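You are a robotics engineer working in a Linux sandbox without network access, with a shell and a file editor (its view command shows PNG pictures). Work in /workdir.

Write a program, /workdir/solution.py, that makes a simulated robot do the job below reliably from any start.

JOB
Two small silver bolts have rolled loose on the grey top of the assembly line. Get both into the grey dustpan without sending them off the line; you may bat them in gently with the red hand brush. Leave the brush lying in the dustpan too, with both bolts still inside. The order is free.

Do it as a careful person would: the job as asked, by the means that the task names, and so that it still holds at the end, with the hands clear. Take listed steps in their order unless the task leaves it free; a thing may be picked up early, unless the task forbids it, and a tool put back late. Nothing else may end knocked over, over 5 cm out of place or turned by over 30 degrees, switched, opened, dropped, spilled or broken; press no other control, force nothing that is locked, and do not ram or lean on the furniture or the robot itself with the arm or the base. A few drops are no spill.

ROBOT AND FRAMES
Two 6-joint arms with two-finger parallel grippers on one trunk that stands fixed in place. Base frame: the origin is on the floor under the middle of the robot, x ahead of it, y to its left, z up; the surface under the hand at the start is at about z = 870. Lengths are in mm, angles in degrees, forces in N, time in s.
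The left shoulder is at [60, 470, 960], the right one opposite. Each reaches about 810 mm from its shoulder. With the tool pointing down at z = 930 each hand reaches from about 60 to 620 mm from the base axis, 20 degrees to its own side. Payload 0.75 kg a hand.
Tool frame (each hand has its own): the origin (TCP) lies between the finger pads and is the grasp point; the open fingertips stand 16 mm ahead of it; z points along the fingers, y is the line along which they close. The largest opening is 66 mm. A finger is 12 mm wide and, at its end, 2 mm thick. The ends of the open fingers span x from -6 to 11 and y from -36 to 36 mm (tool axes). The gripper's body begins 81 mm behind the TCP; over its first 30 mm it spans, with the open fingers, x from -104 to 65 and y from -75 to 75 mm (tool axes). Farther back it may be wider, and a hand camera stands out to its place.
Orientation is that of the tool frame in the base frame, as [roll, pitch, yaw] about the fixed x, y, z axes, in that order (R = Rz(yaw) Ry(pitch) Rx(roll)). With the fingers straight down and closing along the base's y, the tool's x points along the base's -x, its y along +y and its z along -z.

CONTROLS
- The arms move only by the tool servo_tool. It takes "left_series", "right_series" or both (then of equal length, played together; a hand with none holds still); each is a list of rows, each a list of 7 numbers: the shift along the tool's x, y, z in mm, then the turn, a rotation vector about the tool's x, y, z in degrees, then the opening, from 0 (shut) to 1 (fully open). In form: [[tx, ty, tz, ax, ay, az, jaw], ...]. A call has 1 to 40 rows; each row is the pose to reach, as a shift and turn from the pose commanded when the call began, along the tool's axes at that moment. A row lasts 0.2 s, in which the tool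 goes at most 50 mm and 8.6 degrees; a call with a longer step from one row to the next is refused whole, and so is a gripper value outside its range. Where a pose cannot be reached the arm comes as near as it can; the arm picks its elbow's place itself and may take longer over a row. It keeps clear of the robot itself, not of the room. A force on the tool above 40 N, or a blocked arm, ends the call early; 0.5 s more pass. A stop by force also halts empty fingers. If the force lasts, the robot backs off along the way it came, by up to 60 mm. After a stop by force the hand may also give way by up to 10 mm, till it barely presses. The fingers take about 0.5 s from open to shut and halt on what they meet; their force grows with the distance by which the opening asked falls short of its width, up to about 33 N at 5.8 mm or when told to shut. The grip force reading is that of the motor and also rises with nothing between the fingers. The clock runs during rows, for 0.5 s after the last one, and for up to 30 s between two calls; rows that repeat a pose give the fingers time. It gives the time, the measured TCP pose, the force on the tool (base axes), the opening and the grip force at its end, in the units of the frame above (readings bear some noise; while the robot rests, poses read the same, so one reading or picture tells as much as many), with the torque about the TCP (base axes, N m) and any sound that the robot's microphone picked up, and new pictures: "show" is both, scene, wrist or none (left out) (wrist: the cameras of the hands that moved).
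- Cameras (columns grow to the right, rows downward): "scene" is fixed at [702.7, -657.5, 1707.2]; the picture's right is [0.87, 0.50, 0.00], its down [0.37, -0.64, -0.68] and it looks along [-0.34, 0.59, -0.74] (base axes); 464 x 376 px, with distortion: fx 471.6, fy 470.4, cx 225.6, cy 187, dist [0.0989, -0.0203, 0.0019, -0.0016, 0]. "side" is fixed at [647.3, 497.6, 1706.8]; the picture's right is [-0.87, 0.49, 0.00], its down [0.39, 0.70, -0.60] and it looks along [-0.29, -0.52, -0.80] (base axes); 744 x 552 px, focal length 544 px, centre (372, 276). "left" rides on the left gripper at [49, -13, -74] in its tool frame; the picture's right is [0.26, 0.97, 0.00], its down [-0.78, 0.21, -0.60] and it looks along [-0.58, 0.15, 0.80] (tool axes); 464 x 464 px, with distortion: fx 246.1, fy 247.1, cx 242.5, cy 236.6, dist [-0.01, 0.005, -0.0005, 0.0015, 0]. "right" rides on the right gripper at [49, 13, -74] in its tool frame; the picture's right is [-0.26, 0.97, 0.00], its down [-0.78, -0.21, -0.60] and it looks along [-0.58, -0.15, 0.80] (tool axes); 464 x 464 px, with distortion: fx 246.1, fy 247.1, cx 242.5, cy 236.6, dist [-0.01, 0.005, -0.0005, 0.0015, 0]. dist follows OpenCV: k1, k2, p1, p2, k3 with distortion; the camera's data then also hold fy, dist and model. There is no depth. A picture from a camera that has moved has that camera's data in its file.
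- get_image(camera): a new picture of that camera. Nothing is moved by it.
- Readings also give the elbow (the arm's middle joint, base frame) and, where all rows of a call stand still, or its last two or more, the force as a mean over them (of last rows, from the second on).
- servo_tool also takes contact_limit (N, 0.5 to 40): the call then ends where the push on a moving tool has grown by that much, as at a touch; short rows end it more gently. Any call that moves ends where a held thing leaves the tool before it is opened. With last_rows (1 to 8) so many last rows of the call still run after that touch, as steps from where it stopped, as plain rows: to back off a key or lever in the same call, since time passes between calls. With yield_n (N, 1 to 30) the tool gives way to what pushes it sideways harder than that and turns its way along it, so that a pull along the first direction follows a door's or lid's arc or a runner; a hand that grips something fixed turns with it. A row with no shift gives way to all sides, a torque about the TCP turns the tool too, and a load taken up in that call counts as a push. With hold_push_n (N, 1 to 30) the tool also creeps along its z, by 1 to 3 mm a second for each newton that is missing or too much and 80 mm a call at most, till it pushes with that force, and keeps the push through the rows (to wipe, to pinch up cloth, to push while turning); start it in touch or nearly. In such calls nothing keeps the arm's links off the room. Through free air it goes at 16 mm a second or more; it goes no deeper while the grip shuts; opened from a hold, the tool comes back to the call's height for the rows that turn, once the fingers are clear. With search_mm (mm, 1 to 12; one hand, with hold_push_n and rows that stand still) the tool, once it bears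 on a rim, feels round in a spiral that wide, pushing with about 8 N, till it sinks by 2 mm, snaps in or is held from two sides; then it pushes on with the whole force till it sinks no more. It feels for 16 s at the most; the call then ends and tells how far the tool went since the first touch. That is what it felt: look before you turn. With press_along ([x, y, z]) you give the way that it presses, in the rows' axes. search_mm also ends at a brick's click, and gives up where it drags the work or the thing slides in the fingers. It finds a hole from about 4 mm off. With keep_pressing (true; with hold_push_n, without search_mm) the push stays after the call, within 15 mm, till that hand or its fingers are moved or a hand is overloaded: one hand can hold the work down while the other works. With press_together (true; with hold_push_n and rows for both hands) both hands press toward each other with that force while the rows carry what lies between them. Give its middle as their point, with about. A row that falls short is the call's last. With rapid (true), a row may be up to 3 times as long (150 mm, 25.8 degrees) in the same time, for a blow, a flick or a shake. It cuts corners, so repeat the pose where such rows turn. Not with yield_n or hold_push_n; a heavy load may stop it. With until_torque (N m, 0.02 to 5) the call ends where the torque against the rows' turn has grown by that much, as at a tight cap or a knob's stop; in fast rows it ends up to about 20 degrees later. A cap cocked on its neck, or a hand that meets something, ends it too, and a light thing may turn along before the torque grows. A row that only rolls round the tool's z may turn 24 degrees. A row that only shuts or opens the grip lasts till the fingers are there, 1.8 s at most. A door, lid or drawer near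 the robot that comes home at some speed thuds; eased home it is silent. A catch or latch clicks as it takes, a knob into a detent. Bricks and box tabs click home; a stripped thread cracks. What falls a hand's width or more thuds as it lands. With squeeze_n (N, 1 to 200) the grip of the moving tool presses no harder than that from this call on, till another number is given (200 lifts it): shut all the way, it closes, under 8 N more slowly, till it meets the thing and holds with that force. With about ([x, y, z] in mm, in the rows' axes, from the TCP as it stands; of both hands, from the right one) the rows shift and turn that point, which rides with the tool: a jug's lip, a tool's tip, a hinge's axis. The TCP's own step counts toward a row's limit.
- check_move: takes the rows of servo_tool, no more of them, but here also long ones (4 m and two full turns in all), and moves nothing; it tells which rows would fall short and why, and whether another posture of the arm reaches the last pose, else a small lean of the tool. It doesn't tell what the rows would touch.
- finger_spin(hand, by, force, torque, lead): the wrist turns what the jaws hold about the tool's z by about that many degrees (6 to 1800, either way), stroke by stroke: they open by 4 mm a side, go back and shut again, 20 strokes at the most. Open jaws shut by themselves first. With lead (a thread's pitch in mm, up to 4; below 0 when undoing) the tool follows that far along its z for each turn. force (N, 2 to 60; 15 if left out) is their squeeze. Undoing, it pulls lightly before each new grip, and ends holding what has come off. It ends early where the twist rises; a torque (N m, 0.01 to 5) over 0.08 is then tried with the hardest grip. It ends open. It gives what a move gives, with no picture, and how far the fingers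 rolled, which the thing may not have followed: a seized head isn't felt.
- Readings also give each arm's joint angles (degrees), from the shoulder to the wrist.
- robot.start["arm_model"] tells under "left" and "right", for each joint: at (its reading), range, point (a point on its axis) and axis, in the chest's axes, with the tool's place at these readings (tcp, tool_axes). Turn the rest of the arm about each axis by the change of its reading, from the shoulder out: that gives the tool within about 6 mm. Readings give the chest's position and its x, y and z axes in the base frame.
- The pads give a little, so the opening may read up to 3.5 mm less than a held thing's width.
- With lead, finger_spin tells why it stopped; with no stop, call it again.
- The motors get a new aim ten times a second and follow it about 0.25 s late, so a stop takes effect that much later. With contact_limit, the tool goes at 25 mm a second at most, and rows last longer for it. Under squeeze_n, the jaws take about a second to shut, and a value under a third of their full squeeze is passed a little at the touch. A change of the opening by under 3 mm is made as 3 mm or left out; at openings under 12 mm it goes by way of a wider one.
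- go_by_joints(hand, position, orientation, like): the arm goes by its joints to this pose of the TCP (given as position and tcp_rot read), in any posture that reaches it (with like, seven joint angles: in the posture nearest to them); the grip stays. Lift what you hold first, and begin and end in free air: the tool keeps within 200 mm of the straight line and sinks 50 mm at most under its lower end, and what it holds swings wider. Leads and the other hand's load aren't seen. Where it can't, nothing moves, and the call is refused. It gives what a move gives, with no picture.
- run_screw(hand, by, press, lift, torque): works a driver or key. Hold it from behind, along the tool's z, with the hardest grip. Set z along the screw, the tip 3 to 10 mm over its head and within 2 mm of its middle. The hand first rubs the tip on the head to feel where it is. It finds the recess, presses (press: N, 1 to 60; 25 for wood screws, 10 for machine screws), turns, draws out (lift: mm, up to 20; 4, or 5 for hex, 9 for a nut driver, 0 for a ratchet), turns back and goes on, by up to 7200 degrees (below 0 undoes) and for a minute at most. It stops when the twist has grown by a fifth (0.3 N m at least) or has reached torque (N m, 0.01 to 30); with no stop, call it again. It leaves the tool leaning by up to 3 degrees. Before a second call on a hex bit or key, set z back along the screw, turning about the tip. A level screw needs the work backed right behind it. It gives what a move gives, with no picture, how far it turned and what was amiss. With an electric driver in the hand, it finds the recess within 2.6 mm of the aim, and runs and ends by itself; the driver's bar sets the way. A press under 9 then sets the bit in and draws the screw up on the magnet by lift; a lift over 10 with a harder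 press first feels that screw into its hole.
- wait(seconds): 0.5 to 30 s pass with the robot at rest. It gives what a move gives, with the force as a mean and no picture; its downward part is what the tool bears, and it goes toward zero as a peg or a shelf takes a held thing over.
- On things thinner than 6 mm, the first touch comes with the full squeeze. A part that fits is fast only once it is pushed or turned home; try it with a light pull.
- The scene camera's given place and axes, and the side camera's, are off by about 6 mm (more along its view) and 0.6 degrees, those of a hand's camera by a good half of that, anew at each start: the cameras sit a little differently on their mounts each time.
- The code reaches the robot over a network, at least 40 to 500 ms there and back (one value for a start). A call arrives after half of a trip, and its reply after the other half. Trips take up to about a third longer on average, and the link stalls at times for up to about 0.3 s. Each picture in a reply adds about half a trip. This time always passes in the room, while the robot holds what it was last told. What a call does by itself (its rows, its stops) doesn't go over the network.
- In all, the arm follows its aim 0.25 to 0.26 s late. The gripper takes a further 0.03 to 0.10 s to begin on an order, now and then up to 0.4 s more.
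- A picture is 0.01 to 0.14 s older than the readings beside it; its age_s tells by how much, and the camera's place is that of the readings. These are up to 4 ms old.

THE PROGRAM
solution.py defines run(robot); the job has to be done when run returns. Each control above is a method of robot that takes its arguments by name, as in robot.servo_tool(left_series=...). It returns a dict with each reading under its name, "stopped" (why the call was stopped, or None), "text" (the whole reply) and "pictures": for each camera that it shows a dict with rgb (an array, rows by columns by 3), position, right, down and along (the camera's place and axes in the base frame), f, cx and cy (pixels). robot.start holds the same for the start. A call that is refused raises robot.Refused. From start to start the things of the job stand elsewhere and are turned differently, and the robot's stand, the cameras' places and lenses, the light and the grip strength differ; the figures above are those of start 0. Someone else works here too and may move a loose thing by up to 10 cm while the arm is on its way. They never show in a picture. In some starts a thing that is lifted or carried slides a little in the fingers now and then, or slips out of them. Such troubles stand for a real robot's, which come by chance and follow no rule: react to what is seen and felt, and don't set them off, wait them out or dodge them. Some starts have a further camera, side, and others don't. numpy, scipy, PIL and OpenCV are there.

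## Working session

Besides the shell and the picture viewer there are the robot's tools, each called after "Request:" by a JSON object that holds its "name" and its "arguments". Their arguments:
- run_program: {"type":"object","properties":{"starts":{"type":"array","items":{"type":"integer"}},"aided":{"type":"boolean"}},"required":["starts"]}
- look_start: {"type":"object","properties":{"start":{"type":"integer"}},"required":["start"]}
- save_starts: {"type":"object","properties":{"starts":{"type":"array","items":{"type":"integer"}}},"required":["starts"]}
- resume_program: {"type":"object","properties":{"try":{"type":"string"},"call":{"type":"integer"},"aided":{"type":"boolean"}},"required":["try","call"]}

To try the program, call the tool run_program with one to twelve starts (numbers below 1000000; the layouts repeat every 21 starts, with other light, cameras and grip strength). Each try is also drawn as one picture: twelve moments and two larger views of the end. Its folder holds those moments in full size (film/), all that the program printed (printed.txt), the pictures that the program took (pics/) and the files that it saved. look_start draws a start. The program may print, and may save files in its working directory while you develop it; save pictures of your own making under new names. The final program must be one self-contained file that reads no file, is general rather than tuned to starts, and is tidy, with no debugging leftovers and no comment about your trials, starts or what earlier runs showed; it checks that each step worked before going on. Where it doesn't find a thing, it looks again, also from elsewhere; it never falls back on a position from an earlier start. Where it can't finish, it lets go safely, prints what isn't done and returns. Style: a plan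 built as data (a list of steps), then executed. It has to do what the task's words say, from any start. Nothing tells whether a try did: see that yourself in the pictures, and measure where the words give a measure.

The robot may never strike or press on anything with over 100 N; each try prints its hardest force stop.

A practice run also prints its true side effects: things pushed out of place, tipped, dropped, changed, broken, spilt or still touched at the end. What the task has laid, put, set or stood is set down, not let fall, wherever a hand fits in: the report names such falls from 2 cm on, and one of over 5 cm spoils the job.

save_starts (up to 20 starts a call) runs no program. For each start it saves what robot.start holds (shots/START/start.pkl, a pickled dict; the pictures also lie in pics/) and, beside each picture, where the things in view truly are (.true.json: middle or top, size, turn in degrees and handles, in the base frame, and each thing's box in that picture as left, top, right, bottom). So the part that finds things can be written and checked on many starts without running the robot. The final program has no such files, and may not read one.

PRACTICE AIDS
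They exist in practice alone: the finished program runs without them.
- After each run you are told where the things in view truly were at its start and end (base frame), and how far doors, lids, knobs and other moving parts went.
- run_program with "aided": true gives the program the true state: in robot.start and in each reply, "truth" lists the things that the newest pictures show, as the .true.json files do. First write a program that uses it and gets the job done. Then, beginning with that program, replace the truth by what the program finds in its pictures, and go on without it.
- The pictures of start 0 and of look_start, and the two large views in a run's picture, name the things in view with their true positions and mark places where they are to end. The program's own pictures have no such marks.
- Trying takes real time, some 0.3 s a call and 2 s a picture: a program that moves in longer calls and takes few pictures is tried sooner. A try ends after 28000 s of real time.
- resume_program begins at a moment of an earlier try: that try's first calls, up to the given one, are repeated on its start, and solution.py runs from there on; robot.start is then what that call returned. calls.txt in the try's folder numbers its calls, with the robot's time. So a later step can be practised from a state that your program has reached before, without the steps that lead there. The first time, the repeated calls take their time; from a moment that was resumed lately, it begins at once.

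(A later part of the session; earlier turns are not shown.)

```bash
cd /workdir && cat src/c_view.py src/d_pan.py
```

```text
# ---------------------------------------------------------------- pictures

class View:
    """A picture, its colour channels and the pose of its camera."""

    def __init__(self, picture):
        self.pose = shift(*picture["position"])
        axes = np.column_stack([picture[name] for name in ("right", "down", "along")])
        self.pose[:3, :3] = Rotation.from_matrix(axes).as_matrix()
        self.focal = np.array([picture["f"], picture.get("fy", picture["f"])])
        self.centre = np.array([picture["cx"], picture["cy"]]) - 0.5
        self.lens = np.asarray(picture.get("dist", np.zeros(5)), float)
        colour = np.log(cv2.GaussianBlur(picture["rgb"].astype(np.float32), (0, 0), 0.7) + 10)
        self.grey = colour.mean(2)
        self.green = colour[..., 1] - (colour[..., 0] + colour[..., 2]) / 2
        self.red = colour[..., 0] - colour[..., 1]
        self.red -= np.median(self.red)
        yellow = colour[..., 1] - colour[..., 2]
        self.straw = cv2.GaussianBlur(np.minimum(yellow - np.median(yellow), 2 * self.red + 0.1), (0, 0), 1.2)
        self.clear = np.ones(self.grey.shape, bool)     # not hidden by the fingers
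        self.pivot = self.pose[:3, 3]                   # the point that the pose errs about
        self.doubt = np.array([2.0, 0.1, 0.1])          # likely error in height and in tilt

    def project(self, points):
        """Pixels of the points, and whether each lies in front of the camera."""
        local = (points - self.pose[:3, 3]) @ self.pose[:3, :3]
        x, y = (local[:, :2] / np.maximum(local[:, 2:], 5.0)).T
        k1, k2, p1, p2, k3 = self.lens
        r = np.minimum(x * x + y * y, 2.0)
        gain = 1 + r * (k1 + r * (k2 + r * k3))
        bound = np.clip([x, y], -1.5, 1.5)
        skew = 2 * (p2 * bound[0] + p1 * bound[1])
        flat = np.stack([x * gain + bound[0] * skew + p2 * r, y * gain + bound[1] * skew + p1 * r], 1)
        return flat * self.focal + self.centre, local[:, 2] > 12

    def ground(self, pixels, height=0.0):
        """Where the pixels' rays come down to that height over the top."""
        matrix = np.array([[self.focal[0], 0, self.centre[0]], [0, self.focal[1], self.centre[1]], [0, 0, 1]])
        flat = cv2.undistortPoints(np.asarray(pixels, float).reshape(-1, 1, 2), matrix, self.lens)[:, 0]
        rays = np.c_[flat, np.ones(len(flat))] @ self.pose[:3, :3].T
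        eye = self.pose[:3, 3]
        return eye + rays * (TOP + height - eye[2]) / np.minimum(rays[:, 2:], -1e-3)

    def sample(self, image, points):
        """The image's values at the points, and whether each point shows."""
        pixels, ahead = self.project(points.reshape(-1, 3))
        where = pixels[:, ::-1].T
        values = ndimage.map_coordinates(image.astype(np.float32), where, order=1, mode="nearest")
        shows = ahead & (ndimage.map_coordinates(self.clear.astype(np.uint8), where, order=0) > 0)
        return values.reshape(points.shape[:-1]), shows.reshape(points.shape[:-1])

    def steep(self, points):
        """Whether the camera looks down on each point, rather than along the top."""
        rays = self.pose[:3, 3] - points
        return rays[..., 2] > 0.42 * np.linalg.norm(rays, axis=-1)

    def scale(self, point):
        """Pixels to a millimetre at the point."""
        return self.focal[0] / max((point - self.pose[:3, 3]) @ self.pose[:3, 2], 20.0)

    def outlines(self, parts, pose):
        pixels, ahead = self.project(carry(pose, np.vstack(parts)))
        ends = np.cumsum([len(part) for part in parts])
        return [cv2.convexHull(pixels[end - len(part):end].astype(np.float32))[:, 0]
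                for part, end in zip(parts, ends) if ahead[end - len(part):end].mean() > 0.7]

    def silhouette(self, parts, pose, grow=0):
        mask = np.zeros(self.grey.shape, np.uint8)
        for outline in self.outlines(parts, pose):
            cv2.fillConvexPoly(mask, np.round(outline * 16).astype(np.int32), 1, shift=4)
        return cv2.dilate(mask, np.ones((2 * grow + 1,) * 2, np.uint8)) > 0

    def cover(self, layers, pose):
        """The evidence under a shape, to fractions of pixels. Each (parts, evidence) layer hides those before it."""
        outlines = [(index, outline) for index, (parts, _) in enumerate(layers) for outline in self.outlines(parts, pose)]
        if not outlines:
            return 0.0
        corners = np.vstack([outline for _, outline in outlines])
        low = np.clip(np.floor(corners.min(0)), 0, self.grey.shape[::-1]).astype(int)
        high = np.clip(np.ceil(corners.max(0)) + 1, 0, self.grey.shape[::-1]).astype(int)
        width, height = high - low
        if min(width, height) < 1:
            return 0.0
        fine = int(np.clip(300 / np.sqrt(width * height), 1, 8))
        masks = np.zeros((len(layers), height * fine, width * fine), np.uint8)
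        for index, outline in outlines:
            corners = np.round(((outline - low + 0.5) * fine - 0.5) * 16).astype(np.int32)
            for under in range(index + 1):
                cv2.fillConvexPoly(masks[under], corners, 255 * (under == index), shift=4)
        window = np.s_[low[1]:high[1], low[0]:high[0]]
        return sum(float((evidence[window] * cv2.resize(mask, (width, height), interpolation=cv2.INTER_AREA)).sum())
                   for mask, (_, evidence) in zip(masks, layers)) / 255

    def without(self, parts, pose):
        """This view, blind where a shape stands in the way."""
        view = copy.copy(self)
        view.clear = self.clear & ~self.silhouette(parts, pose, 6)
        return view

    def erring(self, error):
        """How the world seems to move if the camera's height and tilt are off by the error."""
        return shift(*self.pivot) @ nudge([0, 0, error[0], error[1], error[2], 0]) @ shift(*-self.pivot)


def climb(score, steps, rounds=2):
    """The values near zero at which the score is greatest, and that score."""
    steps = np.asarray(steps, float)
    best = np.zeros(len(steps))
    for size in 0.5 ** np.arange(rounds):
        result = minimize(lambda x: -score(x * steps), best, method="Nelder-Mead", options=dict(
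            initial_simplex=np.vstack([best, best + size * np.eye(len(steps))]), xatol=0.03, fatol=np.inf))
        best = result.x
    return best * steps, -result.fun


def top_grid(step):
    """Points over the part of the top that the arms can work on."""
    x, y = np.meshgrid(np.arange(150, 1000, step), np.arange(-750, 750, step), indexing="ij")
    return np.stack([x, y, np.full(x.shape, TOP)], -1).astype(float)


# ------------------------------------------------------ finding the dustpan

Sighting = namedtuple("Sighting", "pose score points pixels normals")
EDGE_DOUBT = 3.0        # in pixels; generous, as the points of one edge err together


def lip_guesses(view, count=4):
    """Poses of the pan at which its dark lip would lie between two light strips."""
    step = 5.0
    grid = top_grid(step)
    grey, shows = view.sample(view.grey, grid)
    shows = shows.astype(np.float32)
    x, y = np.meshgrid(*[np.arange(-32, 33) * step] * 2, indexing="ij")

    def mean_over(kernel, share):
        kernel = kernel.astype(np.float32) / kernel.sum()
        weight = cv2.filter2D(shows, -1, kernel, borderType=cv2.BORDER_CONSTANT)
        total = cv2.filter2D(grey * shows, -1, kernel, borderType=cv2.BORDER_CONSTANT)
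        return np.where(weight > share, total / np.maximum(weight, share), np.nan)

    yaws = np.arange(0, 180, 7.5)
    scores = []
    for yaw in np.radians(yaws):
        u, v = x * np.cos(yaw) + y * np.sin(yaw), y * np.cos(yaw) - x * np.sin(yaw)
        contrasts = []
        for middle in (-72, 0, 72):
            band = abs(v - middle) < 36
            lip = mean_over(band & (abs(u) < 14), 0.5)
            sides = [mean_over(band & (abs(u - offset) < 12), 0.3) for offset in (-44, 44)]
            contrasts.append(np.minimum(np.minimum(*sides) - lip, 0.6))
        lip = mean_over((abs(v) < 108) & (abs(u) < 14), 0.3)
        ends = [mean_over((abs(v - end) < 14) & (abs(u) < 20), 0.3) - lip for end in (-142, 142)]
        scores.append(np.nan_to_num(contrasts, nan=0.1).sum(0)
                      + 0.7 * np.nan_to_num(np.minimum(ends, 0.5), nan=0.2).sum(0))
    scores = np.array(scores)
    best = scores.max(0)
    guesses = []
    for _ in range(count):
        cell = np.unravel_index(best.argmax(), best.shape)
        if best[cell] < 0.9:
            break
        yaw = yaws[scores[:, cell[0], cell[1]].argmax()]
        guesses += [on_top(*grid[cell][:2], yaw + flip) @ shift(-(PAN_LIP + PAN_FRONT) / 2) for flip in (0, 180)]
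        best[np.linalg.norm(grid - grid[cell], axis=-1) < 70] = 0
    return guesses


def pan_edges_in_sight(eye):
    """Which edge points the pan's own walls leave in sight from the eye (pan's frame)."""
    points, rays = PAN_EDGE_POINTS, eye - PAN_EDGE_POINTS
    hidden = np.zeros(len(points), bool)
    for axis, wall in ((0, PAN_BACK), (1, -PAN_SIDE), (1, PAN_SIDE)):
        share = (wall - points[:, axis]) / np.where(abs(rays[:, axis]) < 1e-6, 1e-6, rays[:, axis])
        x, y, z = (points + share[:, None] * rays).T
        hidden |= ((share > 1e-3) & (share < 1) & (x > PAN_BACK - 1) & (abs(y) < PAN_SIDE + 1)
                   & (z < np.interp(x, PAN_WALL_X, PAN_WALL_Z, right=0) - 1))
    return ~hidden


def match_pan_edges(view, channels, pose, radius):
    """For the pan's edge points in sight, the nearest strong edges of the picture."""
    chosen = pan_edges_in_sight(carry(invert(pose), view.pose[:3, 3]))
    chosen &= view.sample(view.grey, carry(pose, PAN_EDGE_POINTS))[1]
    points = PAN_EDGE_POINTS[chosen]
    pixels = view.project(carry(pose, points))[0]
    along = view.project(carry(pose, points + 5 * PAN_EDGE_DIRECTIONS[chosen]))[0] - pixels
    normals = along[:, ::-1] * (-1, 1) / np.maximum(np.linalg.norm(along, axis=1, keepdims=True), 1e-6)
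    offsets = np.arange(-radius - 1, radius + 1.1, 0.5)
    probes = (pixels[:, None, None] + normals[:, None, None] * offsets[:, None, None]
              + along[:, None, None] * np.linspace(-1.2, 1.2, 5)[:, None])
    where = [probes[..., 1], probes[..., 0]]
    slopes = [np.gradient(ndimage.map_coordinates(channel, where, order=1, mode="nearest").mean(2), axis=1)
              for channel in channels]
    strength = np.where(PAN_EDGE_ON_LIP[chosen, None], np.maximum(slopes[0] - 0.01, 0), np.hypot(*slopes))
    strength *= ndimage.map_coordinates(view.clear.astype(np.uint8), where, order=0).min(2)
    strength = np.minimum(strength, 0.03 + 0.1 * strength)
    best = (strength * np.exp(-0.5 * (offsets / radius) ** 2)).argmax(1)
    found = strength[np.arange(len(points)), best] > 0.008
    return points, pixels + normals * offsets[best, None], normals, found


def edge_errors(view, pose, points, pixels, normals):
    return ((view.project(carry(pose, points))[0] - pixels) * normals).sum(1)


def fit_pan(view, guess):
    """Fit the pan's edges, allowing for an error in the camera's height and tilt."""
    channels = view.grey, 4 * cv2.GaussianBlur(view.green, (0, 0), 1.0)
    scale = min(view.scale(guess[:3, 3]), 1.0)
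    spread = np.r_[40, 40, 12, view.doubt]

    def flat(x):
        return guess @ shift(x[0], x[1]) @ turn("z", x[2])

    def seen(x):
        return view.erring(x[3:]) @ flat(x)

    def errors(x, matches, tolerance):
        misses = edge_errors(view, seen(x), *matches) / tolerance
        return np.r_[np.sign(misses) * np.sqrt(np.log1p(misses ** 2)) * min(tolerance / EDGE_DOUBT, 1), x / spread]

    x = np.zeros(6)
    for radius in np.maximum(np.array([20, 13, 8, 5, 3, 2]) * scale, 2):
        *matches, found = match_pan_edges(view, channels, seen(x), radius)
        if found.sum() < 20:
            return Sighting(guess, 0.0, *matches)
        matches = [values[found] for values in matches]
        x = least_squares(errors, x, args=(matches, radius / 4 + 0.3), max_nfev=6).x
    *matches, found = match_pan_edges(view, channels, seen(x), 4)
    good = found & (abs(edge_errors(view, seen(x), *matches)) < 1.5)
    return Sighting(flat(x), good.sum() / (len(good) + 15), *(values[good] for values in matches))


def find_pan(view, expected=None):
    """The best sighting of the dustpan, or None; less is asked of one that bears out the expected pose."""
    sightings = []

    def guesses():
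        if expected is not None:
            for x, y, yaw in (0, 0, 0), (20, 0, 4), (-20, 0, -4), (0, 20, -4), (0, -20, 4):
                yield expected @ shift(x, y) @ turn("z", yaw)
        lips = lip_guesses(view)
        yield from lips
        for y, x, lip in itertools.product((0, -35, 35, -70, 70), (0, -25, 25), lips[:4]):
            if (x or y) and not sightings:
                yield lip @ shift(x, y)

    for guess in guesses():
        sighting = fit_pan(view, guess)
        as_expected = expected is not None and alike(sighting.pose, expected, 12 + 7 * view.doubt[1])
        if sighting.score > (0.52 if as_expected else 0.64) and (as_expected or len(sighting.points) > 50):
            sightings.append(sighting)
            if sighting.score > 0.75:
                break
    return max(sightings, key=lambda sighting: sighting.score, default=None)
```

```bash
cd /workdir && cat src/e_things.py
```

```text
# ------------------------------------------ finding the brush and the bolts

def red_evidence(view):
    return np.clip(4 * (view.red - 0.35), -1, 1) * view.clear


def bristles_in_front(view, pose):
    return carry(invert(pose), view.pose[:3, 3])[2] < BRISTLE_LENGTH


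def brush_match(view, pose):
    """The share of the red parts' silhouette and of the red near it that the two have in common."""
    clear = view.clear & ~view.silhouette(BRISTLES, pose) if bristles_in_front(view, pose) else view.clear
    red, shape = (red_evidence(view) > 0) & clear, view.silhouette(BRUSH_RED, pose) & clear
    near = view.silhouette(BRUSH_RED, pose, int(25 * view.scale(pose[:3, 3])))
    return (red & shape).sum() / (((red & near) | shape).sum() + 50)


def brush_share(view, pose):
    """How much of the brush's length the picture shows."""
    return view.sample(view.grey, carry(pose, [(x, 0, BRUSH_AXIS) for x in range(-140, 141, 10)]))[1].mean()


def fit_brush(view, guess, steps, frame=None, rounds=2):
    """Move the brush till it best covers its colours; give that cover and the pose.

    The steps are those of a shift and a turn in the frame, and zero for what is to stay.
    """
    red, steps = red_evidence(view), np.array(steps, float)
    straw = np.minimum(np.clip(12 * (view.straw - 0.13), -0.5, 1) * view.clear, -red) / 2
    layers = [(BRISTLES, straw), (BRUSH_RED, red)][::-1 if bristles_in_front(view, guess) else 1]
    if frame is None:
        frame = shift(*carry(guess, (0, 0, BRUSH_AXIS))) @ turn("z", yaw_of(guess))
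    local = invert(frame) @ guess

    def pose_at(x):
        change = np.zeros(6)
        change[steps > 0] = x
        return frame @ nudge(change) @ local

    x, score = climb(lambda x: view.cover(layers, pose_at(x)), steps[steps > 0], rounds)
    return score, pose_at(x)


def find_brush(view):
    """The pose of the brush in a picture, or None."""
    grid = top_grid(5.0) + (0, 0, 40)
    red, shows = view.sample(red_evidence(view), grid)
    red = (red > 0) & shows & view.steep(grid)
    labels, count = ndimage.label(ndimage.binary_dilation(red, iterations=4))
    sizes = ndimage.sum(red, labels, range(count + 1))
    if sizes.max() < 80:
        return None
    middle, yaw, _ = outline_of(grid[red & (labels == sizes.argmax())])
    pixel = view.project(middle[None])[0]
    fits = []
    for rest, flip in itertools.product(BRUSH_RESTS, (0, 180)):
        x, y, _ = view.ground(pixel, carry(rest, (0, 0, BRUSH_AXIS))[2])[0]
        fits.append(fit_brush(view, on_top(x, y, yaw + flip) @ rest, (30, 8, 0, 0, 0, 4)))
    fits.sort(key=lambda fit: -fit[0])
    score, pose = fits[0]
    if brush_match(view, pose) < 0.87:
        slanted = [fit_brush(view, guess, (8, 8, 12, 15, 8, 3)) for _, guess in fits[:3]]
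        pose = max(slanted + [(1.08 * score, pose)], key=lambda fit: fit[0])[1]
    return pose if brush_match(view, pose) > 0.7 else None


def outline_of(points, smear=(0.0, 0.0)):
    """Middle, direction, width and length of a level patch that a slanting view has smeared by that vector."""
    spread = np.cov(points[:, :2].T)
    along = np.linalg.eigh(spread - np.outer(smear, smear) / 12)[1][:, 1]
    return points.mean(0), np.degrees(np.arctan2(along[1], along[0])), np.sqrt(12 * np.linalg.eigvalsh(spread))


class BoltMap:
    """A picture seen from above. Bolts show in it as short bars of sharp contrast with quiet ground round them."""
    STEP = 1.5
    GRID = top_grid(STEP) + (0, 0, 5)

    def __init__(self, view, hidden, allowed):
        """Hidden is the part of the picture that other things cover; allowed tells where a bolt may lie."""
        self.eye = view.pose[:3, 3]
        self.grey, shows = view.sample(view.grey, self.GRID)
        shows &= (view.sample(hidden, self.GRID)[0] < 0.01) & view.steep(self.GRID) & allowed(self.GRID)
        self.shows = ndimage.binary_erosion(shows, iterations=2)
        self.slope = np.hypot(*np.gradient(cv2.GaussianBlur(self.grey, (0, 0), 0.6), self.STEP))
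        grain = np.median(self.slope[self.shows]) if self.shows.any() else 0.0
        self.sharp = self.shows & (self.slope > max(0.025, 5 * grain))
        self.unexplained = self.sharp & (self.slope > 0.042)

    def bolts(self):
        labels = ndimage.label(ndimage.binary_closing(self.sharp, iterations=2))[0]
        bolts = []
        for index, window in enumerate(ndimage.find_objects(labels), 1):
            window = tuple(slice(max(part.start - 12, 0), part.stop + 12) for part in window)
            patch = ndimage.binary_fill_holes(labels[window] == index)
            if not 350 < patch.sum() * self.STEP ** 2 < 1600:
                continue
            ray = self.GRID[window][patch].mean(0) - self.eye
            smear = (13 + 0.02 * np.linalg.norm(ray)) * ray[:2] / ray[2]
            middle, yaw, (width, length) = outline_of(self.GRID[window][patch], smear)
            distance, shows = ndimage.distance_transform_edt(~patch), self.shows[window]
            border, ground = (distance > 0) & (distance < 2.1), (distance > 2) & (distance < 12) & shows
            if (26 < length < 62 and width > 11 and shows[border].mean() > 0.7
                    and np.percentile(self.slope[window][patch], 90) > 0.042
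                    and self.sharp[window][ground].mean() < 0.2
                    and np.median(self.grey[window][ground]) > np.median(self.grey[self.shows]) - 0.7):
                bolts.append(on_top(*middle[:2], yaw))
                self.unexplained[window] &= ~patch
        return bolts

    def verdict(self, bolt):
        """On a bolt that was not made out: 1 if something glints at its place, -1 if that is bare, else 0."""
        near = np.linalg.norm(self.GRID[..., :2] - bolt[:2, 3], axis=-1) < 26
        area = self.unexplained[near].sum() * self.STEP ** 2
        if area > 130:
            return 1
        in_sight = self.shows[near].mean() > 0.9 and np.linalg.norm(bolt[:3, 3] - self.eye) < 350
        return -1 if in_sight and area < 70 else 0
```

```bash
cd /workdir && cat src/f_arm.py
```

```text
# ---------------------------------------------------------------- the arms

UPPER_ARM, FOREARM, HAND, CRANK = 305.85, 300.0, 200.0, 11.23
JOINTS_LOW = np.array([-120, -60, 29, -100, 12, -168])
JOINTS_HIGH = np.array([120, 68, 160, 100, 122, 168])
EASY_ELBOW = 52.0       # with the elbow straighter than this, friction reads as a large force
LEAST_GRIP = 3.5        # fingers that read less than this are empty

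Grasp = namedtuple("Grasp", "pose opening")
Load = namedtuple("Load", "parts held grasp origin")    # its shape, its pose in the tool, how and where it was taken


def elbow_play(elbow):
    """How far the aim of an elbow at this angle scatters from call to call."""
    return 0.25 / np.sin(np.radians(elbow - CRANK))


class Arm:
    """An arm with its measured offsets. It moves evenly in its joints, ahead of their friction."""

    def __init__(self, robot, side):
        self.robot, self.side, self.reading = robot, side, robot.start
        self.sign = 1 if side == "right" else -1
        self.mirror = np.array([self.sign, 1, 1, self.sign, 1, self.sign])
        self.shoulder = np.add(robot.start["arm_model"][side]["point"][1], robot.start["chest position"])
        self.base = np.eye(4)               # brings this arm's findings into line with the other's
        self.offsets = np.zeros(6)          # true minus read joint angles
        self.camera_error = np.eye(4)       # of the camera, in the tool's frame
        self.mount = np.zeros(3)            # where the camera sees the fingers
        self.calibrated = False
        self.lags = np.array([[0.15, 2.5, 1.0, 0.25, 0.25, 0.25],           # of falling joint angles
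                              [-0.15, 0.4, 0.1, -0.25, -0.25, -0.25]])      # of rising ones
        self.easy_elbow = EASY_ELBOW
        self.command = self.joints
        self.opening = OPEN
        self.load = None
        self.shunned = []                   # poses at which something went wrong

    @property
    def joints(self):
        return np.delete(self.reading[self.side + "_joint angles"], 2) * self.mirror

    @property
    def width(self):
        return self.reading[self.side + "_grip_width"]

    @property
    def pose(self):
        return self.pose_at(self.joints)

    def forward(self, joints):
        waist, shoulder, elbow, twist, wrist, roll = joints
        return (shift(*self.shoulder) @ turn("z", waist) @ turn("y", shoulder + CRANK) @ shift(z=UPPER_ARM)
                @ turn("y", elbow - CRANK) @ shift(z=FOREARM)
                @ turn("z", twist) @ turn("y", wrist) @ turn("z", roll) @ shift(z=HAND))

    def pose_at(self, joints):
        """Where the fingers truly are at these readings."""
        return self.base @ self.forward(joints + self.offsets) @ self.camera_error @ shift(*self.mount)

    def joints_for(self, poses):
        """The readings at which the fingers truly take the pose, or each of several."""
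        poses = invert(self.base) @ poses @ invert(shift(z=HAND) @ self.camera_error @ shift(*self.mount))
        x, y, z = (poses[..., :3, 3] - self.shoulder).T
        cosine = (x * x + y * y + z * z - UPPER_ARM ** 2 - FOREARM ** 2) / (2 * UPPER_ARM * FOREARM)
        waist, bend = np.arctan2(y, x), np.arccos(np.clip(cosine, -1, 1))
        slope = np.arctan2(np.hypot(x, y), z) - np.arctan2(FOREARM * np.sin(bend), UPPER_ARM + FOREARM * np.cos(bend))
        forearm = Rotation.from_euler("ZY", np.stack([waist, slope + bend], -1))
        rest = forearm.inv().as_matrix() @ poses[..., :3, :3]
        angles = [waist, slope, bend, np.arctan2(rest[..., 1, 2], rest[..., 0, 2]),
                  np.arccos(np.clip(rest[..., 2, 2], -1, 1)), np.arctan2(rest[..., 2, 1], -rest[..., 2, 0])]
        return np.degrees(np.stack(angles, -1)) + (0, -CRANK, CRANK, 0, 0, 0) - self.offsets

    def reaches(self, poses):
        joints = self.joints_for(poses)
        return ((joints > JOINTS_LOW) & (joints < JOINTS_HIGH)).all(-1)

    def spheres(self, joints):
        """Centres and radii of spheres that cover the forearm, the hand and its load."""
        hand = self.pose_at(joints)
        wrist = carry(hand, (0, 0, -HAND))
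        elbow = carry(turn("z", joints[0]) @ turn("y", joints[1] + CRANK), (0, 0, UPPER_ARM)) + self.shoulder
        spheres = [(*centre, 55) for centre in np.linspace(elbow, wrist, 6)]
        spheres += [(*carry(hand, centre), radius) for centre, radius in (((-15, 0, -100), 105), ((0, 0, -25), 60))]
        if self.load:
            spheres += [(*carry(hand @ self.load.held, part.mean(0)), 40) for part in self.load.parts]
        return np.array(spheres)

    def gap(self, joints, other):
        """The room that this arm, at these joint angles, leaves to the other."""
        mine, theirs = self.spheres(joints)[:, None], other.spheres(other.joints)
        return (np.linalg.norm((mine - theirs)[..., :3], axis=2) - (mine + theirs)[..., 3]).min()

    def bearing(self, point):
        return np.degrees(np.arctan2(point[1] - self.shoulder[1], point[0] - self.shoulder[0]))

    def raised(self, pose, height):
        """The pose lifted by that height; it is drawn inward and tilted as far as elbow and wrist demand."""
        frame = shift(*pose[:3, 3]) @ turn("z", self.bearing(pose[:3, 3] - HAND * pose[:3, 2]))
        elbow = min(self.joints_for(pose)[2] - 0.1, EASY_ELBOW)
        shifts = np.array([frame @ shift(-draw, 0, height) for draw in np.arange(0, 200, 0.5)])
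        for tilt in range(0, 60, 2):
            poses = shifts @ turn("y", -tilt) @ invert(frame) @ pose
            result = poses[(self.joints_for(poses)[:, 2] > elbow).argmax()]
            if self.joints_for(result)[4] < JOINTS_HIGH[4]:
                break
        return result

    def call(self, control, **arguments):
        try:
            self.reading = getattr(self.robot, control)(**arguments)
        except self.robot.Refused as refusal:
            raise Setback(f"the {self.side} arm refused a move: {refusal}")
        trouble = self.reading["stopped"] or "out of reach" in self.reading["text"] and "fell short"
        if trouble:
            self.command = self.joints - self.lags[1] * (0, 1, 1, 0, 0, 0)
            raise Setback(f"the {self.side} arm {trouble}")

    def align(self):
        """Command the present place outright, so that the commanded pose is known exactly."""
        command = np.clip(self.joints - self.lags.mean(0), JOINTS_LOW, JOINTS_HIGH)
        pose = self.forward(command)
        with contextlib.suppress(Setback):
            self.call("go_by_joints", hand=self.side, position=pose[:3, 3].tolist(),
                      orientation=Rotation.from_matrix(pose[:3, :3]).as_euler("xyz", degrees=True).tolist(),
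                      like=np.insert(command * self.mirror, 2, 0).tolist())
            self.command = command

    def play(self, commands):
        back = invert(self.forward(self.command))
        rows = [change_of(back @ self.forward(joints)).tolist() + [self.opening / OPEN] for joints in commands]
        self.call("servo_tool", **{self.side + "_series": rows})
        self.command = commands[-1]

    def stations(self, goal, slack):
        """The joint angles to pass on the way to the goal, whose distance from the shoulder may be off by the slack.

        Shoulder and elbow of a stretched arm, working against each other, read as the force limit. So there
        each leg of the way turns both alike: all up, or all down.
        """
        start, reach = self.joints, carry(goal, (0, 0, -HAND)) - self.shoulder
        shifts = np.outer(sorted(np.linspace(-slack, slack, 41), key=abs), reach / np.linalg.norm(reach))
        targets = self.joints_for(np.array([shift(*offset) for offset in shifts]) @ goal)
        targets = np.clip(targets, JOINTS_LOW - 2, JOINTS_HIGH + 2)
        way, elbows = targets[0] - start, sorted((start[2], targets[0, 2]))
        if elbows[0] > self.easy_elbow - 1:
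            return [targets[0]]
        least, drop = np.array([0.3, elbow_play(elbows[0])]), way[1] + way[2] / 2
        together = ((targets - start)[:, 1:3] * np.sign(drop) >= least * min(abs(drop), 1)).all(1)
        if together.any():
            return [targets[together.argmax()]]
        shares = np.array([0.0, 1.0])
        if way[1] * way[2] < 0 and abs(way[2]) > 4:
            elbows[1] = min(elbows[1], self.easy_elbow)
            shares = np.sort((np.linspace(*elbows, int((elbows[1] - elbows[0]) / 12) + 2) - start[2]) / way[2])
        stations = [start + shares[0] * way] if shares[0] > 0.01 else []
        for before, after in zip(shares, shares[1:]):
            corner, lift = start + (before + after) / 2 * way, (after - before) / 2 * abs(way[1:3]) + least
            corner[1:3] -= lift
            corner[4] += lift.sum() * np.cos(np.radians(corner[3]))
            stations += [np.clip(corner, JOINTS_LOW - 3, JOINTS_HIGH + 2), start + after * way]
        return stations + [targets[0]] if shares[-1] < 0.99 else stations

    def glide(self, target, pace, touching):
        """Go evenly to these joint angles; in free air, learn how far each joint lags."""
        start = self.joints
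        way = target - start
        moving, rising = abs(way) > 0.08, (way > 0).astype(int)
        lags, lead, relief = self.lags[rising, range(6)], np.zeros(6), np.zeros(6)
        if start[2] < self.easy_elbow:
            lead[2] = np.clip(way[2], -elbow_play(start[2]), elbow_play(start[2]))
        if target[2] < self.easy_elbow and not touching:
            relief[1:3] = 0.9 * (moving * (lags - self.lags.mean(0)))[1:3]
        poses = [self.forward(start + share * way) for share in np.linspace(0, 1, 7)]
        steps = np.array([change_of(invert(a) @ b) for a, b in zip(poses, poses[1:])]).reshape(-1, 2, 3)
        count = (6 * np.linalg.norm(steps, axis=2).max(0) / (19, 3.8)).max() / pace
        legs = int(count // 33) + 1
        rows = np.arange(1, int(count / legs) + 4)
        eased = (1 - np.cos(np.pi * rows / rows[-1])) / 2
        for leg in range(legs):
            commands = np.where(moving, start - lags + lead + np.outer((leg + eased) / legs, way - lead), self.command)
            commands[0] = (commands[0] + self.command) / 2
            ending = [commands[-1]] * 2 + [commands[-1] + relief] if relief.any() and leg == legs - 1 else commands[-1:]
            self.play(np.vstack([commands, ending]))
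        surprise = np.where(moving, self.joints - commands[-1] - lags, 0)
        if abs(surprise).max() > 4:
            raise Setback(f"the {self.side} arm did not arrive")
        if not touching:
            self.lags[rising, range(6)] += (0.3, 0.4, 0.25, 0.2, 0.2, 0.2) * surprise

    def move(self, goal, pace=1.0, touching=False):
        """Go to the pose. A force stop of a half stretched arm is put down to friction once."""
        for last_try in (False, True):
            try:
                for station in self.stations(goal, 6.0 if touching else 1.5):
                    self.glide(station, pace, touching)
                return
            except Setback as setback:
                if last_try or "force on the tool" not in str(setback) or self.joints[2] > 75:
                    self.shunned.append(goal)
                    raise
                self.easy_elbow = max(self.easy_elbow, self.joints[2] + 10)
                self.align()
                pace /= 2

    def ease(self):
        """Stop pressing, and stay in touch."""
        self.play([self.joints - np.average(self.lags, axis=0, weights=(1, 4))] * 2)

    def settle(self, goal, tolerance, pace=1.0):
        """Go to the pose, and correct what the friction leaves over in the level."""
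        for _ in range(3):
            self.move(goal, pace)
            if apart(self.pose, goal) < tolerance:
                break

    def grip(self, opening):
        self.opening = opening
        self.play([self.command] * 2)

    def look(self):
        view = View(self.robot.get_image(camera=self.side)["pictures"][self.side])
        return self.place_view(view, self.joints, invert(self.forward(self.joints)) @ view.pose)

    def place_view(self, view, joints, camera):
        """Give a view its true pose, from the readings and the camera's nominal place on the tool."""
        fingers = self.pose_at(joints)
        view.joints, view.camera = joints, camera
        view.pose = fingers @ shift(*-self.mount) @ camera
        view.pivot = fingers[:3, 3]
        view.doubt = np.array([3.0, 0.5, 0.5] if self.calibrated else [8.0, 4.0, 4.0])
        view.clear = ~view.silhouette(finger_parts(self.width) + [PALM], fingers, 5 if self.calibrated else 18)
        return view

    def measure_mount(self, views):
        """Find the fingers as the shape that stays dark in all views; the last was taken just now."""
        view, fingers, pose = views[-1], finger_parts(self.width), self.pose
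        grey = np.max([other.grey for other in views], 0)
        near = view.silhouette([box((-10, 15), (-45, 45), (-5, 20))], pose, 30)
        levels = [np.median(grey[near & part]) for part in (view.silhouette(fingers, pose), view.clear)]
        evidence = np.clip(4 * (np.log(np.exp(levels).mean()) - grey), -1, 1) * near
        self.mount += climb(lambda x: view.cover([(fingers, evidence)], pose @ shift(*x)), [3, 3, 3])[0]

    def measure_offsets(self, records, pan):
        """Fit the offsets to (view, sighting) records of one pan; give its pose and each record's misfit."""
        spread = np.r_[1.2, 1, 1, 3.5, 2.5, 3.5, 4, 4, 4, 0.4, 0.4, 0.4]
        scatter = np.array([2, 2, 2, 0.2, 0.2, 0.2])

        def pan_at(x):
            return pan @ shift(x[12], x[13]) @ turn("z", x[14])

        def errors(x):
            terms = [(x[:12] + np.r_[np.zeros(6), self.mount, 0, 0, 0]) / spread, np.arcsinh(x[12:15] / (10, 10, 1.5))]
            for (view, sighting), own in zip(records, x[15:].reshape(-1, 6)):
                view.pose = self.forward(view.joints + x[:6]) @ nudge(x[6:12] + own) @ view.camera
                terms += [own / scatter, edge_errors(view, pan_at(x), *sighting[2:]) / EDGE_DOUBT]
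            return np.concatenate(terms)

        x = least_squares(errors, np.zeros(15 + 6 * len(records)), max_nfev=15).x
        self.offsets, self.camera_error = x[:6], nudge(x[6:12])
        return pan_at(x), np.linalg.norm(x[15:].reshape(-1, 6) / scatter, axis=1)
```

```bash
cd /workdir && cat src/g_scene.py src/h_plans.py
```

```text
# --------------------------------------------------------------- the scene

CELL = 3.0
MAP = top_grid(CELL)
CLUTTER_HEIGHT = 100.0


class Scene:
    """What is known of the line and of the things on it."""

    def __init__(self):
        self.pan = None
        self.brush = None
        self.bolts = []
        self.shown = []                         # the bolts that the last picture bore out
        self.bare_votes = np.zeros(MAP.shape[:2])
        self.other_votes = np.zeros(MAP.shape[:2])
        self.near, self.far = 200.0, 720.0      # the line's edges

    def on_line(self, points):
        return (points[..., 0] > self.near) & (points[..., 0] < self.far)

    def in_pan(self, points, margin=0.0):
        """Whether each point lies over the pan's floor."""
        x, y, _ = carry(invert(self.pan), points).T
        return (x > PAN_BACK + margin) & (x < PAN_LIP - margin) & (abs(y) < PAN_SIDE - margin)

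    def stowed_bolts(self):
        return [bolt for bolt in self.bolts if self.in_pan(bolt[:3, 3])]

    def loose_bolts(self):
        return [bolt for bolt in self.bolts if not self.in_pan(bolt[:3, 3])]

    def brush_stowed(self):
        if self.brush is None:
            return False
        head = carry(self.brush, [(x, 0, BRUSH_AXIS) for x in (0, 35, 70)])
        return self.in_pan(head, 5).all() and head[:, 2].max() < TOP + BRUSH_AXIS + 20

    def move_pan(self, pose):
        """The pan has been seen at this pose; what lies in it is expected to have gone along."""
        change = pose @ invert(self.pan)
        self.bolts = self.loose_bolts() + [change @ bolt for bolt in self.stowed_bolts()]
        self.pan = pose

    def study(self, view):
        """Take in the line and the bolts from a picture; pan and brush are taken as known."""
        lip_lines = [box((x,), (-PAN_SIDE, PAN_SIDE), (0, 5)) for x in (PAN_LIP, PAN_FRONT)]
        hidden = view.silhouette(PAN_WALLS + lip_lines, self.pan, 4)
        if self.brush is not None:
            hidden |= view.silhouette(BRUSH_PARTS, self.brush, 5)
        self.map_top(view, hidden | view.silhouette([PAN_BASE], self.pan, 4))
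        bolt_map = BoltMap(view, hidden, self.on_line)
        found = bolt_map.bolts()
        others = [(bolt, bolt_map.verdict(bolt)) for bolt in self.bolts
                  if all(apart(bolt, other) > 22 for other in found)]
        self.bolts = found + [bolt for bolt, verdict in others if verdict >= 0]
        self.shown = found + [bolt for bolt, verdict in others if verdict > 0]
        return found

    def map_top(self, view, hidden):
        """Vote on where the bare top lies, and place the line's edges by the votes."""
        grey, shows = view.sample(view.grey, MAP)
        green = view.sample(cv2.GaussianBlur(view.green, (0, 0), 2.0), MAP)[0]
        shows &= (view.sample(hidden, MAP)[0] < 0.01) & view.steep(MAP)
        sure = shows & (abs(MAP[..., 0] - self.pan[0, 3]) < 130)
        if sure.sum() < 1500:
            return
        bare = (abs(grey - np.median(grey[sure])) < 0.45) & (abs(green - np.median(green[sure])) < 0.022)
        self.bare_votes += shows & bare
        self.other_votes += shows & ~bare
        profile = self.bare_votes.sum(1) - 0.7 * self.other_votes.sum(1)
        rows, middle = MAP[:, 0, 0], int((self.pan[0, 3] - MAP[0, 0, 0]) / CELL)
        self.far = rows[middle + np.cumsum(profile[middle:]).argmax()]
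        self.near = rows[middle - np.cumsum(profile[middle::-1]).argmax()]


class Room:
    """The heights of what stands on the line, to keep the hands clear of it."""

    def __init__(self, scene, brush=True, without_bolt=None):
        clutter = (scene.other_votes > 2 * scene.bare_votes) & scene.on_line(MAP)
        for pose, middle, half in ((scene.pan, -42, (215, 160)), (scene.brush, 0, (180, 65))):
            if pose is not None:
                local = carry(invert(on_top(*pose[:2, 3], yaw_of(pose)) @ shift(middle)), MAP)
                clutter &= (abs(local[..., :2]) > half).any(-1)
        self.heights = CLUTTER_HEIGHT * ndimage.binary_opening(clutter, np.ones((15, 15))).astype(np.float32)
        self.heights[MAP[..., 0] > scene.far + 5] = 1000
        self.widened = {}
        if scene.pan is not None:
            self.add(PAN_WALLS, scene.pan)
        if brush and scene.brush is not None:
            self.add(BRUSH_PARTS, scene.brush)
        for bolt in scene.bolts:
            if bolt is not without_bolt:
                self.add(BOLT_PARTS, bolt)

    def add(self, parts, pose):
        for part in parts:
            corners = carry(pose, part)
            outline = cv2.convexHull(np.round((corners - MAP[0, 0])[:, 1::-1] / CELL * 16).astype(np.int32))
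            layer = cv2.fillConvexPoly(np.zeros_like(self.heights), outline, corners[:, 2].max() - TOP, shift=4)
            self.heights = np.maximum(self.heights, layer)

    def clears(self, points, margin, grounded=0):
        """Whether the points keep the margin; the first so many may touch the top or the pan's floor."""
        if margin not in self.widened:
            size = 2 * int(margin / CELL) + 1
            self.widened[margin] = cv2.dilate(self.heights, cv2.getStructuringElement(cv2.MORPH_ELLIPSE, (size, size)))
        cells = np.clip(np.round((points - MAP[0, 0])[:, :2] / CELL).astype(int), 0, np.subtract(MAP.shape[:2], 1))
        free = points[:, 2] - TOP - margin
        free[:grounded] = np.maximum(free[:grounded], 8.0)
        return (free >= self.widened[margin][cells[:, 0], cells[:, 1]]).all()

    def crowding(self, points, grounded):
        """A cost for the nearness of other things; infinite where the points would hit them."""
        cost = np.inf
        for margin, price in ((2, 60), (4, 35), (7, 15), (10, 6), (13, 0)):
            if not self.clears(points, margin, grounded):
                break
            cost = price
        return cost


# ---------------------------------------------------------------- planning

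BOLT_GRIP = np.array([3.2, 0.0, 12.0])      # where a bolt's middle lies between the pads
BRUSH_BALANCE = 35.0                        # where the brush balances along its length
LEANS = (-30, -20, -10, 0, 8, 16, 24, 30, 35, 40, 44, 47, 50, 52)
BRUSH_DOTS = dots(BRUSH_PARTS)


@functools.lru_cache(maxsize=None)
def hand_dots(sign, opening):
    """Points on a hand, those of the fingers first, and how many these are."""
    fingers = dots(finger_parts(opening), 5.0)
    return np.vstack([fingers, dots(body_parts(sign), 10.0)]), len(fingers)


def hand_crowding(room, arm, grasp):
    points, fingers = hand_dots(arm.sign, round(grasp.opening / 2) * 2)
    return room.crowding(carry(grasp.pose, points), fingers)


def cheapest(options, surcharge):
    """Of (cost, item) pairs, the one whose cost is least with its surcharge; (inf, None) if none will do."""
    best = np.inf, None
    for cost, item in sorted(options, key=lambda option: option[0]):
        if cost >= best[0]:
            break
        total = cost + surcharge(item)
        if total < best[0]:
            best = total, item
    return best


def within_reach(arm, options):
    if not options:
        return []
    poses = np.array([grasp.pose for _, grasp in options])
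    reached, joints = arm.reaches(poses), arm.joints_for(poses)
    strain = (0.1 * abs(joints[:, 3]) + 0.06 * abs(joints[:, 5]) + 0.05 * abs(joints[:, 5] - arm.joints[5])
              + np.interp(joints[:, 2], (29, 38, 47), (27, 5, 0)) + np.maximum(joints[:, 4] - 105, 0))
    for pose in arm.shunned:
        differences = invert(pose) @ poses
        similar = np.trace(differences[:, :3, :3], axis1=1, axis2=2) > 1 + 2 * np.cos(np.radians(15))
        strain += 15 * (similar & (np.linalg.norm(differences[:, :3, 3], axis=1) < 150))
    return [(cost + extra, grasp) for (cost, grasp), extra, fine in zip(options, strain, reached) if fine]


def standing(hand, x, y, height, points):
    """The hand with its bolt grip over (x, y) and the lowest of the points at that height."""
    grip = carry(hand, BOLT_GRIP)
    return shift(x - grip[0], y - grip[1], TOP + height - carry(hand, points)[:, 2].min()) @ hand


def plan_bolt_grasp(scene, arm, bolt):
    """Across the shank if that can be done, else end to end or askew."""
    floor = PAN_FLOOR if abs(carry(invert(scene.pan), bolt[:3, 3]) - (23, 0, 0)).max() < 110 else 0.0
    options = []
    for angle, lean, roll, spare in itertools.product(np.arange(0, 360, 7.5), LEANS, (-7, 0, 7), (24, 14)):
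        skew = abs(wrap(angle, 180))
        opening = 32 * np.sin(np.radians(skew)) + 13 * np.cos(np.radians(skew)) + spare
        pose = standing(hand_turn(yaw_of(bolt) + angle, lean, roll), *bolt[:2, 3], floor, finger_parts(opening)[roll > 0])
        cost = np.interp(skew, (0, 15, 30, 60, 78, 90), (0, 3, 18, 75, 45, 35))
        options.append((cost + 0.3 * abs(lean) + 2 * abs(roll) + 1.5 * (24 - spare), Grasp(pose, opening)))
    room = Room(scene, without_bolt=bolt)
    return cheapest(within_reach(arm, options), lambda grasp: hand_crowding(room, arm, grasp))


def plan_bolt_release(scene, arm, brush_place):
    """Deep in the pan, away from the other bolt and from where the brush is to go."""
    room = Room(scene)
    keep_off = [(bolt[:3, 3], 48) for bolt in scene.stowed_bolts()]
    if brush_place is not None:
        keep_off += [(point, 52) for point in carry(brush_place, [(x, 0, 0) for x in range(0, 131, 10)])]
    lowest = np.vstack([FINGERTIP, carry(arm.load.held, BOLT_PARTS[0])])
    level = np.degrees(np.arctan2(-arm.load.grasp.pose[2, 0], -arm.load.grasp.pose[2, 2]))
    options = []
    for x, y in itertools.product(range(-50, 51, 10), range(-90, 91, 10)):
        spot = carry(scene.pan, (x, y, 0))
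        lack = max([0] + [distance - np.linalg.norm((spot - other)[:2]) for other, distance in keep_off])
        spot_cost = 2 * lack + 0.1 * (x + 50) + 0.8 * max(x - 15, 0)
        for heading, lean in itertools.product(range(-90, 91, 15), LEANS[3:]):
            pose = standing(hand_turn(arm.bearing(spot) + heading, lean), *spot[:2], PAN_FLOOR + 2, lowest)
            options += [(spot_cost + 0.1 * lean + 0.35 * abs(lean - level) + 2.5 * drop,
                         Grasp(shift(z=drop) @ pose, min(arm.width + 16, OPEN))) for drop in (0, 8)]
    return cheapest(within_reach(arm, options), lambda grasp: hand_crowding(room, arm, grasp))


def brush_grasps(arm, brush):
    """Across the head of an upright brush, or across the handle of any."""
    options = []
    for x, flip, lean, roll in itertools.product((-110, -85, -60, -35, 20, 35, 50, 65, 80, 95, 110), (0, 180),
                                                 LEANS, (-40, -30, -20, -10, 0, 10, 20, 30, 40)):
        if x > 0 and (abs(brush[2, 2]) < 0.9 or abs(roll) > 10):
            continue
        point = carry(brush, (x, 0, 56 if x > 0 else 61.7 - x / 21))
        hand = hand_turn(yaw_of(brush) + flip, lean, roll)
        pose = shift(*(point - carry(hand, (2, 0, 0)))) @ hand
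        pose[2, 3] += max(TOP + PAN_FLOOR + 2 - carry(pose, np.vstack(finger_parts(OPEN)))[:, 2].min(), 0)
        if np.linalg.norm(pose[:3, 3] - point) < 9:
            cost = 0.6 * abs(x - BRUSH_BALANCE) + 0.25 * abs(lean) + (2.5 if x > 0 else 0.6) * abs(roll)
            options.append((cost, Grasp(pose, OPEN if x > 0 else 54.0)))
    return within_reach(arm, options)


def brush_places(scene, room, rest):
    """Costs and poses of the brush in the pan: its head on the floor, its middle near the pan's."""
    head, handle = carry(rest, dots(BRISTLES + BRUSH_HEAD)), carry(rest, dots(BRUSH_HANDLE))
    foot = carry(rest, np.vstack(BRISTLES + BRUSH_HEAD))
    places = []
    for yaw, x, y in itertools.product(range(0, 360, 12), range(-48, 61, 12), range(-72, 73, 12)):
        pose = scene.pan @ shift(x, y, PAN_FLOOR) @ turn("z", yaw)
        if scene.in_pan(carry(pose, foot)).all() and room.clears(carry(pose, handle), 2, len(handle)):
            end = np.array([x - 23, y]) - 142 * turn("z", yaw)[:2, 0]
            overhang = max((abs(end) - (107, PAN_SIDE)).max(), 0)
            cost = 0.3 * np.hypot(x, y) + 0.6 * max(x - 30, 0) + 0.2 * overhang
            places.append((cost + room.crowding(carry(pose, head), len(head)), pose @ rest))
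    return [place for place in places if place[0] < np.inf]


def rest_of(brush):
    """The way of lying on a level floor that is nearest to the brush's present one."""
    return max(BRUSH_RESTS, key=lambda rest: rest[2, :3] @ brush[2, :3])


def plan_brush_release(room, arm, places, held, opening):
    """The best pose of a hand that holds the brush like this, to leave it at one of the places."""
    options = [(cost + 15 * (1 + pose[2, 2]), Grasp(pose, opening))
               for cost, pose in ((cost, place @ invert(held)) for cost, place in places)]
    return cheapest(within_reach(arm, options), lambda grasp: hand_crowding(room, arm, grasp))


def plan_brush(scene, arm):
    """The cheapest grasp of the brush from which it can be laid in the pan: cost, grasp and place."""
    room, beside = Room(scene, brush=False), Room(scene)
    places = brush_places(scene, room, rest_of(scene.brush))

    def release_for(grasp):
        return plan_brush_release(room, arm, places, invert(grasp.pose) @ scene.brush, grasp.opening)

    def surcharge(grasp):
        points, fingers = hand_dots(arm.sign, OPEN)
        crowding = hand_crowding(room, arm, grasp) + beside.crowding(carry(grasp.pose, points[fingers:]), 0) / 2
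        return crowding if crowding == np.inf else crowding + release_for(grasp)[0]

    cost, grasp = cheapest(brush_grasps(arm, scene.brush), surcharge)
    return cost, grasp, grasp and release_for(grasp)[1].pose @ invert(grasp.pose) @ scene.brush
```

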